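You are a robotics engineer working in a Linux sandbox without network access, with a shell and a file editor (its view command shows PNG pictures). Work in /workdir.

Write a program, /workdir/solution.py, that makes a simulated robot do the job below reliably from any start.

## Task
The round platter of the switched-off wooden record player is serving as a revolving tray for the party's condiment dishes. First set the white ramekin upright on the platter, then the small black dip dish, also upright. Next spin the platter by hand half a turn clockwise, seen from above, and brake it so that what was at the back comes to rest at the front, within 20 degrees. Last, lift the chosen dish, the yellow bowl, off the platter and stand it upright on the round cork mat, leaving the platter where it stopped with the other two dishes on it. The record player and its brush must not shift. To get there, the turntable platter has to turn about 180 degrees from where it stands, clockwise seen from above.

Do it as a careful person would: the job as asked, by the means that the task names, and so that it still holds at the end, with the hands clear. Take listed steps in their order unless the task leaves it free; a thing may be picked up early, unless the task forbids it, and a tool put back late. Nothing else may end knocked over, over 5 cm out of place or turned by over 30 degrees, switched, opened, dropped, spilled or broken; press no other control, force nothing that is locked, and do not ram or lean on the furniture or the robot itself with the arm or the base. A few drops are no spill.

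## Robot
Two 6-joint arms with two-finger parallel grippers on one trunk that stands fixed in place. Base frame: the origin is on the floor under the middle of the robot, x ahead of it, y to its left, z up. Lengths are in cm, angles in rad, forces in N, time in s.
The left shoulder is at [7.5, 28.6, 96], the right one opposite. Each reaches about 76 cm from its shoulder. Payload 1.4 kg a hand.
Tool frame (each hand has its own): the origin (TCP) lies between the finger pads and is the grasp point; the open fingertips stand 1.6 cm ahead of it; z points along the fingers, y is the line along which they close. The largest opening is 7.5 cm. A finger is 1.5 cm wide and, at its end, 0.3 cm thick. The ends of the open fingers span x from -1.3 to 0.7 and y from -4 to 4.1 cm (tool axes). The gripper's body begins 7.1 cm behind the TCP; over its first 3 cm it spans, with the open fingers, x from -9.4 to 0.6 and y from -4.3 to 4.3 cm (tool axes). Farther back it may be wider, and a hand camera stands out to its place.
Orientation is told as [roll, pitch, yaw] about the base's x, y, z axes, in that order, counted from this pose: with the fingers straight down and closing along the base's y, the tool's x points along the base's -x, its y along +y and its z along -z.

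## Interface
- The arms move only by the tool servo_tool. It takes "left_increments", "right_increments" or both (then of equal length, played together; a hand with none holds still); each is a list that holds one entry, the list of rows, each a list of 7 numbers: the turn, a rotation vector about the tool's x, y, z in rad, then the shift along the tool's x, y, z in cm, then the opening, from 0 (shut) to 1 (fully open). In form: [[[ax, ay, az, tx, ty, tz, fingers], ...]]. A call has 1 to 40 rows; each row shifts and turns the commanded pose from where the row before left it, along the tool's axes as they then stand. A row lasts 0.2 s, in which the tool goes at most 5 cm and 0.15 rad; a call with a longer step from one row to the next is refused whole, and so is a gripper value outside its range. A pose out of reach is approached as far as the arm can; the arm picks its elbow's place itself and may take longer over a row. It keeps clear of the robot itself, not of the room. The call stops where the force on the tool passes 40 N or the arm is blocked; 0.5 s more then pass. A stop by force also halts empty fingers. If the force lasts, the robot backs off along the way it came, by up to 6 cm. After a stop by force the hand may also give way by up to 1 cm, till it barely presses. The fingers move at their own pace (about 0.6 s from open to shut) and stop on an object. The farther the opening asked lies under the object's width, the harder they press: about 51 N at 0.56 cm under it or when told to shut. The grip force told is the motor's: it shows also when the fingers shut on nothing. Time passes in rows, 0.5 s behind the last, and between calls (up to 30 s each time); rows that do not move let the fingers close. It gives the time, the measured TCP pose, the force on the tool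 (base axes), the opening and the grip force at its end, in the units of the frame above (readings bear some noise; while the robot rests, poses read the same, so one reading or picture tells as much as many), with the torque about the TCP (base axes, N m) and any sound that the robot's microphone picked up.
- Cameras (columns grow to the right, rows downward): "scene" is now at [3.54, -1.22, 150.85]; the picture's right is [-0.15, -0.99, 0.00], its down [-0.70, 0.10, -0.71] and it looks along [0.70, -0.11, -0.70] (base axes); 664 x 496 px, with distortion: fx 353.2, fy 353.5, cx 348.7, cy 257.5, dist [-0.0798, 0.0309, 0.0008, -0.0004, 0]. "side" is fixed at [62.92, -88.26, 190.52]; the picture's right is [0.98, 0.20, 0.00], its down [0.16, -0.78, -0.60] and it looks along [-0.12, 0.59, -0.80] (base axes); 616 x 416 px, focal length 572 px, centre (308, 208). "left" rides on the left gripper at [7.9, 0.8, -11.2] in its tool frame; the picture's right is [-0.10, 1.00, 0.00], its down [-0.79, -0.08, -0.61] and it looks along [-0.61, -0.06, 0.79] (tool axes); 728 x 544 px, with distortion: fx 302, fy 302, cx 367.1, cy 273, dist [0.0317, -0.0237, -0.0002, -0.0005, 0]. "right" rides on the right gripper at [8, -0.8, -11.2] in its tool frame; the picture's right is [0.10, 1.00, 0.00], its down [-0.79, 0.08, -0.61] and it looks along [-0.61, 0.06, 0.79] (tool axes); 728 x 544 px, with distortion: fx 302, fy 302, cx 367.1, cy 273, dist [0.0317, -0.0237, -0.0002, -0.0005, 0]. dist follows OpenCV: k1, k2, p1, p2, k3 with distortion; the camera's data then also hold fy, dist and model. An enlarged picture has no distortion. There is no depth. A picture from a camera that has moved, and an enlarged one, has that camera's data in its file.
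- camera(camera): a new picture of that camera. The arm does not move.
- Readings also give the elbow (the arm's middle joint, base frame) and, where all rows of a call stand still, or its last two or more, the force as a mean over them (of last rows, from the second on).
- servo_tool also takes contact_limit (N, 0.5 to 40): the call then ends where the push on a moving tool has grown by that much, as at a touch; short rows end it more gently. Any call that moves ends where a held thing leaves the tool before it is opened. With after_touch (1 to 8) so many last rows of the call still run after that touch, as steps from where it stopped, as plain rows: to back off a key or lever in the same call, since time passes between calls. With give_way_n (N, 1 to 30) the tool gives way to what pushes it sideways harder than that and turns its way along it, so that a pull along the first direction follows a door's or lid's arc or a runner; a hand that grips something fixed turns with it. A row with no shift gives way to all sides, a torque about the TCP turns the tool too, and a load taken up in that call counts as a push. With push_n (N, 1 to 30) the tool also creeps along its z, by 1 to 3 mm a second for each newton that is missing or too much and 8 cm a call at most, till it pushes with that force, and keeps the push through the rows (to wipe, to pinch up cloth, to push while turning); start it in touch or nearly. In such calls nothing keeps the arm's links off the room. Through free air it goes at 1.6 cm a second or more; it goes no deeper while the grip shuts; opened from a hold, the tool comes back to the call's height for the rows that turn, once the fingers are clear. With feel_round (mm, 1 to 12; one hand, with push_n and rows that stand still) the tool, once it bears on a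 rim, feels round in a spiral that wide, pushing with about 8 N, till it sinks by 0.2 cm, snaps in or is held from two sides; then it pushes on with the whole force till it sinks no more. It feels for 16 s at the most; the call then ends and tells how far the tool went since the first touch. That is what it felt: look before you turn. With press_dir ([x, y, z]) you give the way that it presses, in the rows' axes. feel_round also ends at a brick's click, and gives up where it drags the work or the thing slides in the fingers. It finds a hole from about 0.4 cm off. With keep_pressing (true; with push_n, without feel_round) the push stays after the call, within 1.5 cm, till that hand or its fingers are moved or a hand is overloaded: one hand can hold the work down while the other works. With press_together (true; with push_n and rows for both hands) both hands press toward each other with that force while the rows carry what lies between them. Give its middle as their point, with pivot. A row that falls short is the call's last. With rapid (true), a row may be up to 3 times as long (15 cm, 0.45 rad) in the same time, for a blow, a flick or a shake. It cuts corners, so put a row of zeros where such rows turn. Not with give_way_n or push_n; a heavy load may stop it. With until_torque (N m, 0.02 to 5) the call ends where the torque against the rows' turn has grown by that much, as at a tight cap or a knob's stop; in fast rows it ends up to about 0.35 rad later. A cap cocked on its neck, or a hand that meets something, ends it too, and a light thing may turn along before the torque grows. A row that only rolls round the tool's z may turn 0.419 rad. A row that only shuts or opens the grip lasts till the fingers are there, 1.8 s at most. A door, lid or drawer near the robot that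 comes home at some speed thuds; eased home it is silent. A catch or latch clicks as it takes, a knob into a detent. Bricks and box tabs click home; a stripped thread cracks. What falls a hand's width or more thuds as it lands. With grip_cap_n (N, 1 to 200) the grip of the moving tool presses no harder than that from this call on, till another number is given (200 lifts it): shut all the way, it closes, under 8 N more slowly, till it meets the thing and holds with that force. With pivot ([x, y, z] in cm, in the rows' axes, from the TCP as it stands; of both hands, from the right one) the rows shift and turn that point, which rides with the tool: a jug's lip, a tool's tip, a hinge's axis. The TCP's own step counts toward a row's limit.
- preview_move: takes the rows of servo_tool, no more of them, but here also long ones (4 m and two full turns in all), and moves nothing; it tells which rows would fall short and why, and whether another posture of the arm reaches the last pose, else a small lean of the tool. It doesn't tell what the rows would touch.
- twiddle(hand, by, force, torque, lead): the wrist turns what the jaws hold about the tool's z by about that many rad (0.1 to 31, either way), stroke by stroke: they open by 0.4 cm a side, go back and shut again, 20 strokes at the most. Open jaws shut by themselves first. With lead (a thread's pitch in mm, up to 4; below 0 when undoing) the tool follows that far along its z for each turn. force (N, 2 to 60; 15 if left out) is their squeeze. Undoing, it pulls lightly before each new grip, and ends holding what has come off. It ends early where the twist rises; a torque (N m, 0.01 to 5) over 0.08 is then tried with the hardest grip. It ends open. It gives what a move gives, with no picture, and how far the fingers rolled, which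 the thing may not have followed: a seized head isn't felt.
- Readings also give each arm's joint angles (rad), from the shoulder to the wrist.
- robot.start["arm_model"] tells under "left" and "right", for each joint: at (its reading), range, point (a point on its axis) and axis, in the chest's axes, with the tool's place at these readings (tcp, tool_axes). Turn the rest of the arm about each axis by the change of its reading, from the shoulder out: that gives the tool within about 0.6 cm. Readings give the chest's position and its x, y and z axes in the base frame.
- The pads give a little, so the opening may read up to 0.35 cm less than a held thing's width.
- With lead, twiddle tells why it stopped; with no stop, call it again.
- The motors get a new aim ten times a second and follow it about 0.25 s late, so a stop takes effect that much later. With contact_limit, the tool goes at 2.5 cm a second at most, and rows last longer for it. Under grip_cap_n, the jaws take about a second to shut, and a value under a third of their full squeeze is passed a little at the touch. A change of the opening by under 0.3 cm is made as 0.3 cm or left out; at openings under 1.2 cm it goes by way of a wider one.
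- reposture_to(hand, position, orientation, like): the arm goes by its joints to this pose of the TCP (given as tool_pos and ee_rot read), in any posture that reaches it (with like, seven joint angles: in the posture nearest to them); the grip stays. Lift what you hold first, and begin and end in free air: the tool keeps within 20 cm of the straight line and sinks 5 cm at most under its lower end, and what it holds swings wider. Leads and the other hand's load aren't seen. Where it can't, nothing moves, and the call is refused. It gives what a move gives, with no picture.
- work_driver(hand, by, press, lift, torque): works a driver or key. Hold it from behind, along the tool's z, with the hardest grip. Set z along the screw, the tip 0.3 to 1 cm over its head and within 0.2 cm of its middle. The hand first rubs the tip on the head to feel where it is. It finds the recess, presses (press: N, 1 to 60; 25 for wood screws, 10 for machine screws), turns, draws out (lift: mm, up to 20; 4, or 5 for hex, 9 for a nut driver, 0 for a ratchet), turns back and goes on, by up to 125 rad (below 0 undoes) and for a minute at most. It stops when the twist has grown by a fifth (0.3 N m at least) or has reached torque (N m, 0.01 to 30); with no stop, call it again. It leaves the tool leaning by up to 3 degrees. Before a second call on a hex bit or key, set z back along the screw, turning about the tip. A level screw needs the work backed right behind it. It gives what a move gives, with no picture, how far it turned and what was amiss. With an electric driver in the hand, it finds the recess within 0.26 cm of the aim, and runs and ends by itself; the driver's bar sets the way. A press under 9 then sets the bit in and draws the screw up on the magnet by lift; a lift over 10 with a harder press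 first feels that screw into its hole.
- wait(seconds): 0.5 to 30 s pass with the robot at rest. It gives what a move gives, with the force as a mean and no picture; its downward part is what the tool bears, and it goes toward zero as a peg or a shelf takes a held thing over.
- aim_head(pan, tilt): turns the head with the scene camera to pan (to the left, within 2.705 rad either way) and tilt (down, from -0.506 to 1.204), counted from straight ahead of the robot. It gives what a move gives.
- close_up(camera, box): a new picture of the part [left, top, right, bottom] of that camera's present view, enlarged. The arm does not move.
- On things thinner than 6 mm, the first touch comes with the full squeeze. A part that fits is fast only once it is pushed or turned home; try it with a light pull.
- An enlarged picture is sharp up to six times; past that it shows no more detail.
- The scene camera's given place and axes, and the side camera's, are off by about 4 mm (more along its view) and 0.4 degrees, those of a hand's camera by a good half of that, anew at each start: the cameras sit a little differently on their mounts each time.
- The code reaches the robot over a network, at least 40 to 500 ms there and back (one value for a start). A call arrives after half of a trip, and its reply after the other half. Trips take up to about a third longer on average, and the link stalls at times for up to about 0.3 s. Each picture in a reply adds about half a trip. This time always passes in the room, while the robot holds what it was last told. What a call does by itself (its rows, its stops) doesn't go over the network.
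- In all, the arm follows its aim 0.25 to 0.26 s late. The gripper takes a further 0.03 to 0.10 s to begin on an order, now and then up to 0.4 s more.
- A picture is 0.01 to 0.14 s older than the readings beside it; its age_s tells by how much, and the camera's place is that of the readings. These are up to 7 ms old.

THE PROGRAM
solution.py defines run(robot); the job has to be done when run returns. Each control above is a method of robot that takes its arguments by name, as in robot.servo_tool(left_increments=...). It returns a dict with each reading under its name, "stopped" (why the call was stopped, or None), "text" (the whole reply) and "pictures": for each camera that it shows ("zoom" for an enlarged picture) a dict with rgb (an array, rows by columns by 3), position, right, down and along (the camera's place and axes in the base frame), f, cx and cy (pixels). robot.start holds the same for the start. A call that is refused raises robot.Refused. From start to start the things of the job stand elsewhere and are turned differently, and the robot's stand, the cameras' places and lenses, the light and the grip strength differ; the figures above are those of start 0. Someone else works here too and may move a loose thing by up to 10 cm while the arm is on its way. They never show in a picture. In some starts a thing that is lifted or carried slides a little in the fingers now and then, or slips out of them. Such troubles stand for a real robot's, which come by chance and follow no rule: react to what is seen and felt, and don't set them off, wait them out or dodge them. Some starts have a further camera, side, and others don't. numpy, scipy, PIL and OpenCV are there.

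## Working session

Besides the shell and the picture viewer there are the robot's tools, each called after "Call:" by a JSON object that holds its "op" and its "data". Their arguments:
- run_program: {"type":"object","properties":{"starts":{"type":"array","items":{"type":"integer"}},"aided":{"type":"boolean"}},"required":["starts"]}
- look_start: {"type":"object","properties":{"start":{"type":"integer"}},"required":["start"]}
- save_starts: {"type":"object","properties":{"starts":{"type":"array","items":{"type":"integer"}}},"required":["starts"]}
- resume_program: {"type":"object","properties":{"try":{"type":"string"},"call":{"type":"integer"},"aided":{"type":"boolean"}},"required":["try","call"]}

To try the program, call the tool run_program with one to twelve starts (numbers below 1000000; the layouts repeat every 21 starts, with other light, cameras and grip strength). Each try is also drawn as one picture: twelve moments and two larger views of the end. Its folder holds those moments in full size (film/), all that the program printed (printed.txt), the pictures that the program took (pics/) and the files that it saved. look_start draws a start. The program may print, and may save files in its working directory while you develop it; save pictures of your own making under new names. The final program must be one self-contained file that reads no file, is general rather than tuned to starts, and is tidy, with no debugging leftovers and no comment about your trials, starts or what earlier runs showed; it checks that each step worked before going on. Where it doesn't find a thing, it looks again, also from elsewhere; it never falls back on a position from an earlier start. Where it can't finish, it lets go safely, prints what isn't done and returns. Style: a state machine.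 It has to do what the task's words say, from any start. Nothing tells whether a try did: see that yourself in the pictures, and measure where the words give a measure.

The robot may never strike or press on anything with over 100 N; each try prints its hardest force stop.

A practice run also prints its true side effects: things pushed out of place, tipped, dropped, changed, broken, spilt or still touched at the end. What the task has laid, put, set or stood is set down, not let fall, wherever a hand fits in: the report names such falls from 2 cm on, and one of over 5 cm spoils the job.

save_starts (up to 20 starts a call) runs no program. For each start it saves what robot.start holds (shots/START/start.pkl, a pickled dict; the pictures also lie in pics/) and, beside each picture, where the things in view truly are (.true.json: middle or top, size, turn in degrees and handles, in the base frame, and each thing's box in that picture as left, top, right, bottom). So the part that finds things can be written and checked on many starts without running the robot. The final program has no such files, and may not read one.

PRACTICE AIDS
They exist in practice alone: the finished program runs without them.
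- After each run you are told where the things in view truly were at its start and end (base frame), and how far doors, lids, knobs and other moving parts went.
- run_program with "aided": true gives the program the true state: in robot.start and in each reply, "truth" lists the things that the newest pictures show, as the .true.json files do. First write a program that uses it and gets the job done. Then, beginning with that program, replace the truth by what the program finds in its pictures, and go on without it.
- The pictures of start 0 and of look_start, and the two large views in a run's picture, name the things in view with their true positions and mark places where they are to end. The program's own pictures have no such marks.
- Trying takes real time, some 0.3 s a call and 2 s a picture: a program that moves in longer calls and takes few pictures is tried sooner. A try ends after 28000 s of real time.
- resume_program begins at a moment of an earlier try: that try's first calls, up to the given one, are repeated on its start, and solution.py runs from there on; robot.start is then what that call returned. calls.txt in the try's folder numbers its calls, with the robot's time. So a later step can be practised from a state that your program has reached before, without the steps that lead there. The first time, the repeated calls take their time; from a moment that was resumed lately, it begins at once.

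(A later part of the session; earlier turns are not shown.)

```bash
cd /workdir && cat build.sh && wc -l src/*.py && cat src/a_geo.py && cat src/d_arm.py
```

```text
cd /workdir; cat src/*.py > solution.py; [ "$1" = final ] || cat dev/hook.py >> solution.py; python3 -c "import ast;ast.parse(open('solution.py').read())"; python3 -c "import solution"; rm -rf __pycache__
  274 src/a_geo.py
  361 src/b_see.py
  268 src/c_plan.py
  180 src/d_arm.py
  320 src/e_job.py
 1403 total
"""Serve condiment dishes on a record player's platter.

A state machine: survey, ramekin onto the platter, dip dish onto the platter, half a turn of the
platter with a fingertip, bowl onto the cork mat, final check.  Lengths are in cm.
"""
from dataclasses import dataclass, field, replace
from enum import Enum, auto
from itertools import product

import cv2
import numpy as np
from scipy.spatial.transform import Rotation

UP = np.array([0.0, 0.0, 1.0])
FINGERS_DOWN = np.diag([-1.0, 1.0, -1.0])


# ---------------------------------------------------------------- the things of the job

@dataclass(frozen=True)
class Dish:
    name: str
    profile: tuple      # (radius, height) of its outside, from the foot to the rim
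    wall: float         # thickness at the rim
    pale: bool          # whether its inside is white
    weight: float       # roughly, in N
    flare: float        # by which the wall, and the fingers on it, lean outward
    inset: float        # of the middle between the fingers from the rim's outside
    bite: float         # how far down the wall the fingers reach
    jaws: float         # opening with which the wall is straddled

    @property
    def foot(self):
        return self.profile[0][0]

    @property
    def radius(self):
        return self.profile[-1][0]

    @property
    def height(self):
        return self.profile[-1][1]


RAMEKIN = Dish("white ramekin", ((3.6, 0.0), (3.8, 0.3), (3.97, 4.2)),
               wall=0.35, pale=True, weight=1.3, flare=0.06, inset=0.36, bite=2.4, jaws=3.2)
DIP_DISH = Dish("black dip dish", ((2.85, 0.0), (3.15, 0.3), (3.58, 2.5)),
                wall=0.28, pale=False, weight=0.8, flare=0.21, inset=0.32, bite=1.6, jaws=2.8)
BOWL = Dish("yellow bowl", ((2.2, 0.0), (3.4, 1.0), (4.5, 2.4), (5.5, 4.4)),
            wall=0.27, pale=True, weight=1.8, flare=0.52, inset=0.52, bite=2.4, jaws=3.0)
DISHES = (BOWL, RAMEKIN, DIP_DISH)

PLATTER_RADIUS, PLATTER_HEIGHT = 14.0, 7.8
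MAT_RADIUS, MAT_HEIGHT = 10.0, 1.2

# The record player's own frame: origin on top of the platter's middle, x toward its back.
TOP_EDGE = -18.8
PLINTH = (-17.0, 17.0, -26.0, 17.0, -1.8)   # x from, x to, y from, y to, top
PLAYER_BOXES = [
    (-11.0, 17.5, -22.0, -18.0, 5.7),       # tone arm
    (-15.0, -10.0, -23.5, -18.5, 1.0),      # speed dial
    (2.0, 14.5, -26.0, -17.0, 4.0),         # cue lever and arm bearing
    (TOP_EDGE, 26.0, 17.0, 33.0, -3.4),     # the strip where the brush lies
    (25.0, 40.0, -200.0, 200.0, 200.0),     # wall
]


# ---------------------------------------------------------------- geometry

def turn(vector):
    return Rotation.from_rotvec(vector).as_matrix()


def turn_of(matrix):
    return Rotation.from_matrix(matrix).as_rotvec()


def about_z(angle):
    return turn(np.multiply.outer(angle, UP))


def heading(angle):
    return np.stack([np.cos(angle), np.sin(angle), np.zeros_like(angle)], -1)


def bearing(vector):
    return np.arctan2(vector[..., 1], vector[..., 0])


def dot(one, other):
    return np.sum(one * other, -1)


def length(vector):
    return np.linalg.norm(vector, axis=-1)


def flat_length(vector):
    return np.hypot(vector[..., 0], vector[..., 1])


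def unit(vector):
    return vector / np.maximum(length(vector), 1e-9)[..., None]


def wrap(angle):
    return (angle + np.pi) % (2 * np.pi) - np.pi


def lean_of(axis):
    return float(np.arccos(np.clip(axis[2], -1, 1)))


def levelling(axis):
    """The smallest rotation that makes the axis upright."""
    return turn(unit(np.cross(axis, UP)) * lean_of(axis))


def placed(points, position, axes):
    """Points of the tool frame in the base frame, for one pose or many."""
    return position[..., None, :] + points @ np.swapaxes(axes, -1, -2)


def prism_distance(beside, above):
    outside = np.hypot(np.maximum(beside, 0), np.maximum(above, 0))
    return outside + np.minimum(np.maximum(beside, above), 0)


@dataclass
class Scene:
    platter: np.ndarray                             # middle of its top
    yaw: float                                      # of the record player
    mat: np.ndarray = None                          # middle of its top
    dishes: dict = field(default_factory=dict)      # Dish -> middle of its foot
    leans: dict = field(default_factory=dict)       # Dish -> its axis

    @property
    def table(self):
        return self.platter[2] - PLATTER_HEIGHT

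    def from_player(self, points):
        return self.platter + np.asarray(points, float) @ about_z(self.yaw).T

    def to_player(self, points):
        return (points - self.platter) @ about_z(self.yaw)

    def with_dish(self, dish, foot):
        return replace(self, dishes={**self.dishes, dish: foot})

    def without(self, dish):
        return replace(self, dishes={d: foot for d, foot in self.dishes.items() if d != dish},
                       leans={d: axis for d, axis in self.leans.items() if d != dish})

    def turned(self, angle):
        """The scene with the platter turned by angle, counter-clockwise."""
        return replace(self, dishes={
            dish: self.platter + about_z(angle) @ (foot - self.platter) if self.on_platter(dish) else foot
            for dish, foot in self.dishes.items()})

    def on_platter(self, dish):
        return dish in self.dishes and flat_length(self.dishes[dish] - self.platter) < PLATTER_RADIUS - dish.foot + 0.3

    def on_mat(self, dish):
        return (dish in self.dishes and self.mat is not None
                and flat_length(self.dishes[dish] - self.mat) < MAT_RADIUS - dish.foot - 2.5)

    def level_at(self, point):
        """The height of the surface on which a dish would stand there."""
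        x, y, _ = self.to_player(point)
        x0, x1, y0, y1, top = PLINTH
        if np.hypot(x, y) < PLATTER_RADIUS:
            return self.platter[2]
        if x0 < x < x1 and y0 < y < y1:
            return self.platter[2] + top
        if self.mat is not None and flat_length(point - self.mat) < MAT_RADIUS:
            return self.mat[2]
        return self.table

    def distance(self, points, table=True, plinth=True, platter=True, mat=True):
        """Distance from points to the nearest thing; a support can be left out."""
        x, y, z = np.moveaxis(self.to_player(points), -1, 0)
        boxes = PLAYER_BOXES + [PLINTH] * plinth + [(TOP_EDGE, 26.0, -200.0, 33.0, -PLATTER_HEIGHT)] * table
        discs = [(foot + dish.height * UP, dish.radius) for dish, foot in self.dishes.items()]
        discs += [(self.platter + UP, 0.4)] + [(self.platter, PLATTER_RADIUS)] * platter
        if mat and self.mat is not None:
            discs.append((self.mat, MAT_RADIUS))
        gaps = [prism_distance(prism_distance(np.maximum(x0 - x, x - x1), np.maximum(y0 - y, y - y1)), z - top)
                for x0, x1, y0, y1, top in boxes]
        gaps += [prism_distance(flat_length(points - top) - radius, points[..., 2] - top[2])
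                 for top, radius in discs]
        return np.min(gaps, axis=0)


# ---------------------------------------------------------------- the robot's build

FULL_OPENING = 7.5
SHOULDER_OFFSET, UPPER_ARM, FOREARM, WRIST_LINK, ELBOW_CRANK = 2.0, 26.4, 25.22, 7.4, 0.24
WRIST_CENTRE = np.array([-4.4, 0.0, -16.63])
FINGER_CORNERS = np.array([[0.6, 0.0, 1.6], [-0.7, 0.0, 1.6]])
FINGERTIP = FINGER_CORNERS[0]               # the corner on the camera's side


def joint_angles(base, position, axes):
    """Yaw, shoulder, elbow, and the wrist's pitch, swing and roll of the arm at base, for tool poses."""
    wrist = position + axes @ WRIST_CENTRE
    yaw = bearing(wrist - base)
    ahead, across = heading(yaw), heading(yaw + np.pi / 2)
    tool_x, tool_y, tool_z = np.moveaxis(axes, -1, 0)
    sideways = dot(tool_z, across)
    link = unit(tool_z - sideways[..., None] * across)
    span = wrist - WRIST_LINK * link - base - SHOULDER_OFFSET * ahead
    elbow = np.arccos(np.clip((dot(span, span) - UPPER_ARM ** 2 - FOREARM ** 2) / (2 * UPPER_ARM * FOREARM), -1, 0.99))
    shoulder = (np.arctan2(dot(span, ahead), dot(span, UP))
                - np.arctan2(FOREARM * np.sin(elbow), UPPER_ARM + FOREARM * np.cos(elbow)))
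    pitch = wrap(np.arctan2(dot(link, ahead), dot(link, UP)) - shoulder - elbow - ELBOW_CRANK)
    swing_axis = np.cross(across, link)
    roll = np.arctan2(dot(swing_axis, tool_y), dot(swing_axis, tool_x))
    return np.stack([yaw, shoulder, elbow, pitch, np.arcsin(np.clip(sideways, -1, 1)), roll], -1)


def tool_pose(base, angles):
    """The inverse of joint_angles."""
    _, shoulder, elbow, pitch, swing, roll = np.moveaxis(angles[..., None], -2, 0)
    ahead, across = heading(angles[..., 0]), heading(angles[..., 0] + np.pi / 2)
    upper, fore, link = (np.sin(angle) * ahead + np.cos(angle) * UP
                         for angle in np.cumsum([shoulder, elbow, pitch + ELBOW_CRANK], 0))
    wrist = base + SHOULDER_OFFSET * ahead + UPPER_ARM * upper + FOREARM * fore + WRIST_LINK * link
    tool_z, swing_axis = np.cos(swing) * link + np.sin(swing) * across, np.cross(across, link)
    tool_x = np.cos(roll) * swing_axis - np.sin(roll) * np.cross(tool_z, swing_axis)
    axes = np.stack([tool_x, np.cross(tool_z, tool_x), tool_z], -1)
    return wrist - axes @ WRIST_CENTRE, axes


def arm_strain(base, position, axes):
    """How awkward tool poses are for the arm: 0 is easy, inf is out of range."""
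    _, _, elbow, pitch, swing, roll = np.moveaxis(np.abs(joint_angles(base, position, axes)), -1, 0)
    stretch = np.sqrt(UPPER_ARM ** 2 + FOREARM ** 2 + 2 * UPPER_ARM * FOREARM * np.cos(elbow))
    strain = ((np.maximum(stretch - 47.0, 0) / 2.0) ** 2 + (np.maximum(pitch - 1.2, 0) / 0.2) ** 2
              + (swing / 0.9) ** 2 + (roll / 1.6) ** 4)
    return np.where((stretch < 51.0) & (pitch < 1.48) & (swing < 1.3) & (roll < 1.9), strain, np.inf)


def finger_balls(opening):
    """Balls (x, y, z, radius) of the tool frame that fill the two fingers."""
    balls = []
    for z in (1.4, 0.4, -0.8, -2.2, -3.6, -5.0):
        radius = 0.15 + 0.15 * (FINGERTIP[2] - z)
        for x in np.linspace(0.6 - radius, -0.7 - 0.87 * (FINGERTIP[2] - z) + radius, 3):
            balls += [(x, side * (opening / 2 + radius), z, radius) for side in (-1, 1)]
    return np.array(balls)


BODY_BALLS = np.array(
    [(x, y, -7.0, 1.7) for x in (-0.8, -3.2, -5.6, -8.0) for y in (-3.0, 0.0, 3.0)]
    + [(-4.4, 0.0, -11.0, 3.2), (-4.4, 0.0, -15.0, 3.5), (-4.4, 0.0, -19.0, 4.5), (-4.4, 0.0, -24.0, 5.0)]
    + [(2.0, 0.0, -11.8, 1.2), (5.0, 0.0, -11.8, 1.3), (8.3, 0.0, -11.8, 2.3)])


def dish_balls(dish):
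    """Balls of a dish's own frame that fill it."""
    ring = heading(np.arange(12) * np.pi / 6)
    levels = ((dish.foot - 0.5, 0.5), (dish.foot / 2, 0.5), (dish.radius - 0.5, dish.height - 0.5))
    return np.vstack([np.c_[ring * radius + height * UP, np.full(12, 0.5)] for radius, height in levels])


def room_for(scene, balls, position, axes, **supports):
    return np.min(scene.distance(placed(balls[:, :3], position, axes), **supports) - balls[:, 3], -1)


def crowding(room, least, plenty):
    """The price of a narrow gap: 0 from plenty on, inf under least."""
    return np.where(room < least, np.inf, 4 * (np.maximum(plenty - room, 0) / (plenty - least)) ** 2)


# ---------------------------------------------------------------- moving

ROW_TIME, MOST_ROWS, TURN_SPEED = 0.2, 40, 0.45
STIFFNESS = np.array([8000.0, 8000.0, 8000.0, 1000.0, 1000.0, 1000.0])     # of the joints, N cm per rad
SLACK = np.array([0.003, 0.0025, 0.006, 0.0055, 0.004, 0.004])              # rad by which friction holds them back
SLACK_PER_CM = np.array([0.0, 0.0002, 0.0, 0.0, 0.0, 0.0])                  # more for each cm of reach


class Trouble(Exception):
    """A step did not work."""


def timed(poses, speed):
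    """The first pose, then one for each row along the poses, easing in and out."""
    position, axes = np.array([p for p, _ in poses]), np.array([a for _, a in poses])
    steps, turns = np.diff(position, axis=0), turn_of(np.swapaxes(axes[:-1], 1, 2) @ axes[1:])
    clock = np.r_[0.0, np.cumsum(np.maximum(length(steps) / speed, length(turns) / TURN_SPEED) + 1e-6)]
    count = max(int(np.ceil(clock[-1] / ROW_TIME)), 2)
    pace = np.r_[0.0, np.convolve(np.ones(count), np.ones(min(count, 4)))]
    along = np.interp(np.cumsum(pace) / pace.sum() * clock[-1], clock, np.arange(len(clock)))
    index = np.minimum(along.astype(int), len(steps) - 1)
    share = (along - index)[:, None]
    return position[index] + share * steps[index], axes[index] @ turn(share * turns[index])


class Arm:
    """One arm.

    Its poses are the readings, corrected by what the cameras showed of their error.  Its joints are
    soft, so each is commanded beyond its aim: by its slack in the way in which it moves, and by what
    it gives under the load.
    """

    def __init__(self, robot, hand):
        self.robot, self.hand, self.reading = robot, hand, robot.start
        joints = np.array(robot.start["arm_model"][hand]["point"]) + robot.start["chest position"]
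        self.base = np.array([joints[0, 0], joints[0, 1], joints[1, 2]])
        self.shift, self.twist = np.zeros(3), np.eye(3)
        self.lead = np.zeros(6)     # from -1 to 1: the share of each joint's slack that is taken up
        self.load = 0.0             # N that the hand bears; under 0 it presses down
        self.jaws = self.opening
        aside = np.sign(self.base[1]) * 0.7
        self.rest_pose = self.base + 25.0 * heading(aside) + 3.0 * UP, about_z(aside) @ FINGERS_DOWN

    @property
    def opening(self):
        return self.reading[f"{self.hand}_opening"]

    @property
    def gripping(self):
        return self.jaws == 0.0 and self.opening > 0.08

    @property
    def balls(self):
        return np.vstack([finger_balls(max(self.jaws, self.opening)), BODY_BALLS])

    @property
    def read_pose(self):
        axes = Rotation.from_euler("xyz", self.reading[f"{self.hand}_ee_rot"]).as_matrix() @ FINGERS_DOWN
        return np.array(self.reading[f"{self.hand}_tool_pos"]), axes

    @property
    def pose(self):
        position, axes = self.read_pose
        return position + self.shift, self.twist @ axes

    def levers(self, angles):
        """How far the tool rises for each rad of each joint."""
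        moved = tool_pose(self.base, angles[..., None, :] + 1e-4 * np.eye(6))[0][..., 2]
        return (moved - tool_pose(self.base, angles)[0][..., 2:]) / 1e-4

    def send(self, moves):
        fingers = float(np.clip(self.jaws / FULL_OPENING, 0.0, 1.0))
        rows = [[*map(float, move), fingers] for move in moves]
        self.reading = self.robot.servo_tool(**{f"{self.hand}_increments": [rows]})
        if self.reading["stopped"]:
            self.lead, self.load = np.zeros(6), 0.0
            raise Trouble(self.reading["stopped"])

    def drive(self, angles, leads, loads):
        """One row for each step along the joint angles, leads and loads; their first are the present ones."""
        levers = self.levers(angles)
        beyond = leads * (SLACK + SLACK_PER_CM * np.abs(levers)) + loads[:, None] * levers / STIFFNESS
        position, axes = tool_pose(self.base, angles + beyond)
        backward = np.swapaxes(axes[:-1], 1, 2)
        moves = np.c_[turn_of(backward @ axes[1:]), (backward @ np.diff(position, axis=0)[..., None])[..., 0]]
        self.lead, self.load = leads[-1], loads[-1]
        for first in range(0, len(moves), MOST_ROWS):
            self.send(moves[first:first + MOST_ROWS])

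    def hold_still(self, rows):
        self.send(np.zeros((rows, 6)))

    def set_jaws(self, opening):
        self.jaws = opening
        self.hold_still(2)

    def move(self, path, speed=14.0):
        """Go through the poses of path."""
        position, axes = timed([self.pose, *path], speed)
        angles = joint_angles(self.base, position - self.shift, self.twist.T @ axes)
        leads = [self.lead]
        for change in np.diff(angles, axis=0):
            leads.append(np.clip(leads[-1] + np.clip(change / 0.0015, -1, 1), -1, 1))
        self.drive(np.vstack([angles[0], angles]), np.vstack([leads, leads[-1]]), np.full(len(leads) + 1, self.load))

    def settle(self, position, axes, speed, tolerance):
        """Go straight to a pose, and make up for what is left over."""
        for _ in range(3):
            at, frame = self.pose
            if length(position - at) < tolerance and length(turn_of(frame.T @ axes)) < 0.035:
                return
            self.move([(position, axes)], speed)
        if length(position - self.pose[0]) > tolerance + 1.2:
            raise Trouble(f"the {self.hand} hand does not get to its place")

    def travel(self, scene, end, balls, speed=15.0):
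        path = plan_transit(scene, self.base, self.pose, end, balls)
        if path is None:
            raise Trouble(f"no free way for the {self.hand} arm")
        self.move(path, speed)

    def rise(self, height):
        position, axes = self.pose
        self.move([(position + height * UP, axes)], 6.0)

    def bear(self, load, rows=2):
        """Pull up or press down with that force, which drags nothing aside.  Gives how far the hand rose."""
        before = self.read_pose
        angles = joint_angles(self.base, *before)
        levers = self.levers(angles)
        lead = np.clip(self.lead + np.sign(load - self.load) * levers / 3.0, -1, 1)
        self.drive(angles, np.linspace(self.lead, lead, rows + 1), np.linspace(self.load, load, rows + 1))
        risen = self.read_pose[0][2] - before[0][2]
        self.load -= risen / np.sum(levers ** 2 / STIFFNESS)
        return risen

    def relax(self):
        """Neither pull nor press."""
        self.drive(joint_angles(self.base, *self.read_pose), np.linspace(self.lead, 0.0, 3), np.linspace(self.load, 0.0, 3))

    def lift_off(self, weight):
        """Take up a weight, which may be none, and leave the surface."""
        risen = self.bear(weight + 1.2, 4)
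        for _ in range(4):
            if risen > 0.8:
                self.load = weight
                return
            risen += self.bear(self.load + 0.7)
        raise Trouble(f"the {self.hand} hand does not come up")

    def touch_down(self, position, axes, push):
        """Sink onto what should be met at that pose, till the hand presses on it with push."""
        weight = self.load
        for _ in range(16):
            self.bear(max(self.load - 1.2, -push - 0.3))
            height = self.pose[0][2]
            if self.load < -push:
                return
            if height < position[2] - 3.0:
                break
            if self.load > weight - 0.35:
                self.load = weight
                self.move([(np.r_[position[:2], height], axes)], 3.0)
        raise Trouble(f"nothing was felt under the {self.hand} hand")

    def look(self):
        return Edges(self.robot.camera(camera=self.hand)["pictures"][self.hand])

    def calibrate(self, edges, shape, spread, lean, swivel=0.0, least=SEEN):
        """Learn the readings' error from where the hand's picture shows a shape of the scene."""
        believed, read = self.pose[0], self.read_pose[0]
        sighting = fit_shape(edges, posed(shape, -believed), read, spread, lean, swivel, self.twist.T)
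        shift = believed + (read - sighting.position) @ sighting.axes - read
        if sighting.support < least or length(shift) > 4.0:
            return False
        self.shift, self.twist = shift, sighting.axes.T
        return True
```

```bash
cd /workdir && cat src/e_job.py
```

```text
# ---------------------------------------------------------------- the job

HALF_TURN = np.radians(-178.0)
TURN_TOLERANCE, DRIFT_TOLERANCE = np.radians(5.0), np.radians(13.0)     # while spinning, and afterwards
FINGER_PUSH = 2.2                                                       # N on the platter
MOST_TROUBLES, MOST_ROUNDS = 10, 30


class State(Enum):
    FIND_PLAYER = auto()
    SURVEY = auto()
    CHOOSE = auto()
    APPROACH = auto()
    GRASP = auto()
    LIFT = auto()
    CARRY = auto()
    SET_DOWN = auto()
    LET_GO = auto()
    TOUCH_PLATTER = auto()
    SPIN = auto()
    BRAKE = auto()
    WITHDRAW = auto()
    RECOVER = auto()
    REPORT = auto()
    DONE = auto()


class Job:
    """The state machine: each state is the method of its name, which gives the next state."""

    def __init__(self, robot):
        self.robot, self.eyes = robot, Eyes(robot)
        self.arms = {hand: Arm(robot, hand) for hand in ("left", "right")}
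        self.bases = {hand: arm.base for hand, arm in self.arms.items()}
        self.scene = self.surveyed = None   # as it is believed to be now, and as the last survey showed it
        self.platter_angle = 0.0            # counter-clockwise, from the start to the last survey
        self.expected_turn = 0.0            # since the last survey
        self.spun = False
        self.arm = None                     # the one that is out
        self.dish = self.leg = self.stroke = None
        self.hold = None                    # the Pinch with which the dish is held now
        self.troubles = self.rounds = 0

    def run(self):
        state = State.FIND_PLAYER
        while state is not State.DONE:
            try:
                state = getattr(self, state.name.lower())()
            except (Trouble, self.robot.Refused) as trouble:
                print(f"{state.name}: {trouble}")
                self.troubles += 1
                state = State.RECOVER if self.troubles < MOST_TROUBLES + 4 else State.REPORT

    # -- looking

    def viewpoints(self, pan):
        """Aims the head in turn at pan and beside it, and gives the name of each camera to try."""
        for aside, tilt in ((0.0, 0.88), (-0.45, 0.8), (0.45, 0.95)):
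            self.eyes.aim(pan + aside, tilt)
            yield "scene"
        if "side" in self.robot.start["pictures"]:
            yield "side"

    def find_player(self):
        for arm in self.arms.values():
            arm.move([arm.rest_pose])
        for camera in self.viewpoints(0.0):
            self.scene = self.surveyed = self.eyes.find_player(camera)
            if self.scene:
                return State.SURVEY
        return State.REPORT

    @property
    def pan(self):
        return bearing(self.scene.from_player([0.0, -25.0, 0.0]))

    def survey(self):
        scene = Scene(self.scene.platter, self.scene.yaw)
        for camera in self.viewpoints(self.pan):
            seen = self.eyes.find_things(camera, self.scene, DISHES, SEEN)
            scene = replace(scene, mat=seen.mat if scene.mat is None else scene.mat,
                            dishes={**seen.dishes, **scene.dishes}, leans={**seen.leans, **scene.leans})
            if scene.mat is not None and len(scene.dishes) == len(DISHES):
                break
        self.platter_angle += platter_turn(self.surveyed, scene, self.expected_turn)
        self.scene, self.surveyed, self.expected_turn = scene, scene, 0.0
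        return State.CHOOSE

    def something_moved(self):
        """Look past the arm; take note of things that were moved while it was on its way."""
        scene = self.scene
        standing = [dish for dish in DISHES if dish in scene.dishes]
        seen = self.eyes.find_things(next(self.viewpoints(self.pan)), scene, standing, 0.6)
        moved = {dish: foot for dish, foot in seen.dishes.items() if flat_length(foot - scene.dishes[dish]) > 1.0}
        mat_moved = seen.mat is not None and scene.mat is not None and flat_length(seen.mat - scene.mat) > 1.0
        self.scene = replace(scene, dishes={**scene.dishes, **moved}, mat=seen.mat if mat_moved else scene.mat)
        return mat_moved or bool(moved)

    def served(self, dish):
        there = self.surveyed.on_mat if dish == BOWL else self.surveyed.on_platter
        return there(dish) and lean_of(self.surveyed.leans[dish]) < UPRIGHT

    def choose(self):
        self.rounds += 1
        if self.troubles >= MOST_TROUBLES or self.rounds > MOST_ROUNDS:
            return State.REPORT
        self.dish = next((dish for dish in (RAMEKIN, DIP_DISH, BOWL) if not self.served(dish)), None)
        if self.dish in (BOWL, None):
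            self.spun = abs(HALF_TURN - self.platter_angle) < (DRIFT_TOLERANCE if self.spun else TURN_TOLERANCE)
            if not self.spun:
                return State.TOUCH_PLATTER
        if self.dish is None:
            return State.REPORT
        if self.dish not in self.scene.dishes:
            raise Trouble(f"the {self.dish.name} is not to be seen standing anywhere")
        if self.dish == BOWL and self.scene.mat is None:
            raise Trouble("the cork mat is not to be seen")
        self.leg = plan_leg(self.scene, self.bases, self.dish)
        if self.leg is None:
            raise Trouble(f"no hand can take the {self.dish.name} and bring it on")
        return State.APPROACH

    # -- moving a dish

    def take_pose(self):
        """The tool's pose on the dish's wall, and the way along the wall out of the dish."""
        frame = levelling(self.scene.leans[self.dish]).T @ about_z(self.leg.take_angle)
        pinch = self.leg.pinch
        return self.leg.start + frame @ pinch.position, frame @ pinch.axes, frame @ pinch.outward

    def approach(self):
        arm = self.arm = self.arms[self.leg.hand]
        dish = self.dish
        position, axes, outward = self.take_pose()
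        arm.jaws = dish.jaws
        hover = position + 3.0 * outward + 3.0 * UP - 2.5 * axes[:, 2]
        arm.travel(self.scene, raised_clear(self.scene, hover, axes, arm.balls, 3.5), arm.balls)
        if self.something_moved():
            print(f"Something was moved on the way to the {dish.name}.")
            return State.WITHDRAW
        shape = posed(dish_shape(dish), self.leg.start, levelling(self.scene.leans[dish]).T)
        if not arm.calibrate(arm.look(), shape, 1.5, 0.06):
            raise Trouble(f"the {dish.name} is not where it was")
        arm.settle(position + (dish.bite + 1.3) * outward, axes, 7.0, 0.5)
        if not arm.calibrate(arm.look(), shape, 0.4, 0.02):
            raise Trouble(f"the {dish.name} is not under the fingers")
        return State.GRASP

    def grasp(self):
        arm, dish = self.arm, self.dish
        position, axes, outward = self.take_pose()
        self.surveyed = self.surveyed.without(dish)
        arm.move([(position + (dish.bite + 0.3) * outward, axes), (position, axes)], 3.0)
        arm.settle(position, axes, 3.0, 0.35)
        arm.set_jaws(0.0)
        if not arm.gripping or arm.opening > 1.6:
            raise Trouble(f"the fingers did not shut on the wall of the {dish.name}")
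        self.hold, self.scene = self.leg.pinch, self.scene.without(dish)
        return State.LIFT

    def lift(self):
        arm = self.arm
        position, axes = self.hold.tool_pose(self.leg.start, self.leg.take_angle)
        arm.lift_off(self.dish.weight)
        arm.move([(position + 2.8 * UP, axes)], 4.0)
        if self.held_well(arm.look()):
            return State.CARRY
        print(f"The {self.dish.name} has slid in the fingers; it is set down and taken anew.")
        self.leg = self.leg.undone()
        return State.SET_DOWN

    def held_well(self, edges):
        """See how the dish lies in the fingers now."""
        arm, dish, hold = self.arm, self.dish, self.hold
        if not arm.gripping:
            raise Trouble(f"the {dish.name} is no longer in the fingers")
        position, axes = arm.read_pose
        frame, shape = axes @ hold.axes.T, posed(dish_shape(dish), -hold.position)
        found = best_of((fit_shape(edges, shape, position - slid * UP, 0.5, lean, axes=frame)
                         for slid, lean in ((0.0, 0.08), (1.0, 0.12), (2.0, 0.12), (1.0, 0.3))), SEEN)
        if found is None:
            return False
        self.hold = replace(hold, position=hold.position + (position - found.position) @ found.axes,
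                            axes=found.axes.T @ axes)
        return self.hold.bite(dish) > 0.9 and lean_of(arm.twist @ found.axes[:, 2]) < 0.22

    def load_balls(self):
        balls = dish_balls(self.dish)
        balls[:, :3] = (balls[:, :3] - self.hold.position) @ self.hold.axes
        return np.vstack([balls, self.arm.balls])

    def carry(self):
        arm = self.arm
        for _ in range(3):
            position, axes = self.hold.tool_pose(self.leg.goal, self.leg.put_angle)
            arm.travel(self.scene, (position + 3.8 * UP, axes), self.load_balls(), 11.0)
            if not self.something_moved():
                edges = arm.look()
                self.held_well(edges)
                arm.calibrate(edges, landmarks(self.scene, edges.picture), 1.0, 0.04, 0.04, 0.3)
                return State.SET_DOWN
            print(f"Something was moved while the {self.dish.name} was carried.")
            self.leg = redirect(self.scene, arm.base, self.dish, self.leg)
        raise Trouble("things do not stay where they are")

    def set_down(self):
        arm = self.arm
        position, axes = self.hold.tool_pose(self.leg.goal, self.leg.put_angle)
        height = arm.pose[0][2] - position[2]
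        if height > 0.5:
            arm.move([(position + 0.7 * height * UP, axes), (position + 0.35 * UP, axes)], 3.0)
        arm.touch_down(position, axes, 0.4)
        return State.LET_GO

    def let_go(self):
        arm, dish, hold = self.arm, self.dish, self.hold
        arm.relax()
        position, axes = arm.pose
        frame = axes @ hold.axes.T
        self.hold, self.scene = None, self.scene.with_dish(dish, position - frame @ hold.position)
        arm.set_jaws(dish.jaws - 0.4)
        clear = position + (dish.bite + 0.5) * frame @ hold.outward
        arm.move([(clear, axes), (clear + 3.0 * UP, axes)], 4.0)
        return State.WITHDRAW

    # -- turning the platter

    def touch_platter(self):
        self.stroke = plan_stroke(self.scene, self.bases, HALF_TURN - self.platter_angle)
        if self.stroke is None:
            raise Trouble("no free place on the platter for a fingertip")
        arm = self.arm = self.arms[self.stroke.hand]
        position, axes = self.stroke.poses(self.scene, arm.base)[0]
        arm.jaws = 0.0
        arm.travel(self.scene, (position + 7.5 * UP, axes), arm.balls)
        edges = arm.look()
        if not arm.calibrate(edges, landmarks(self.scene, edges.picture), 1.3, 0.06, 0.05, 0.3):
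            raise Trouble("the hand does not see the platter as expected")
        arm.move([(position + 5.0 * UP, axes), (position + 0.4 * UP, axes)], 4.0)
        arm.touch_down(position, axes, FINGER_PUSH)
        if arm.pose[0][2] > position[2] + 1.5:
            raise Trouble("the fingertip met something above the platter")
        return State.SPIN

    def spin(self):
        arm, scene = self.arm, self.scene
        position, axes = arm.pose
        spoke = position + axes @ FINGERTIP - scene.platter
        poses = replace(self.stroke, radius=flat_length(spoke), start=bearing(spoke)).poses(scene, arm.base)
        self.expected_turn = self.stroke.sweep
        arm.move([(at + spoke * UP, frame) for at, frame in poses[1:]], 4.5)
        self.scene = scene.turned(self.stroke.sweep)
        return State.BRAKE

    def brake(self):
        """The fingertip stays on the platter till that is at rest, then leaves it straight up."""
        self.arm.hold_still(3)
        self.arm.lift_off(0.0)
        self.arm.rise(6.0)
        return State.WITHDRAW

    # -- ending a step

    def withdraw(self):
        self.arm.travel(self.scene, self.arm.rest_pose, self.arm.balls)
        self.arm = None
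        return State.SURVEY

    def recover(self):
        """Put back what the hand holds, or free the empty hand."""
        arm = self.arm
        if arm is None:
            return State.SURVEY if self.scene else State.FIND_PLAYER
        arm.hold_still(1)
        if self.hold is not None and arm.gripping:
            self.leg = self.leg.undone()
            arm.lift_off(self.dish.weight)
            return State.CARRY
        if arm.gripping:
            arm.set_jaws(min(arm.opening + 1.5, FULL_OPENING))
        self.hold = None
        arm.lift_off(0.0)
        arm.rise(np.clip(self.scene.platter[2] + 10.0 - arm.pose[0][2], 1.0, 6.0))
        return State.WITHDRAW

    def report(self):
        if self.scene is None:
            print("Not done: the record player was not found, and nothing was moved.")
            return State.DONE
        degrees = -np.degrees(self.platter_angle)
        checks = [(self.served(RAMEKIN), "the ramekin does not stand on the platter"),
                  (self.served(DIP_DISH), "the dip dish does not stand on the platter"),
                  (abs(degrees - 180.0) < 20.0, f"the platter has turned {degrees:.0f} of 180 degrees"),
                  (self.served(BOWL), "the yellow bowl does not stand on the cork mat"),
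                  (self.arm is None, "a hand is not clear")]
        missing = [text for good, text in checks if not good]
        print(f"Not done: {'; '.join(missing)}." if missing else f"Done; the platter has turned {degrees:.0f} degrees.")
        return State.DONE


def platter_turn(before, after, expected):
    """How far the platter turned between two surveys, by the dishes that rode on it.

    A dish that someone has moved would mislead, so the turn counts that agrees best with the
    others and with what was expected.
    """
    turns = []
    for dish in DISHES:
        if before.on_platter(dish) and after.on_platter(dish):
            old, new = before.dishes[dish] - before.platter, after.dishes[dish] - after.platter
            if abs(flat_length(new) - flat_length(old)) < 0.8 and flat_length(new) > 3.0:
                turns.append(expected + wrap(bearing(new) - bearing(old) - expected))
    turns = np.array(turns)
    agreeing = np.abs(turns[:, None] - turns) < 0.09
    trusted = (agreeing.sum(1) > 1) | ((np.abs(turns - expected) < 0.35) & (agreeing.sum() == len(turns)))
    return float(np.mean(turns[trusted])) if trusted.any() else expected


def run(robot):
    Job(robot).run()
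```

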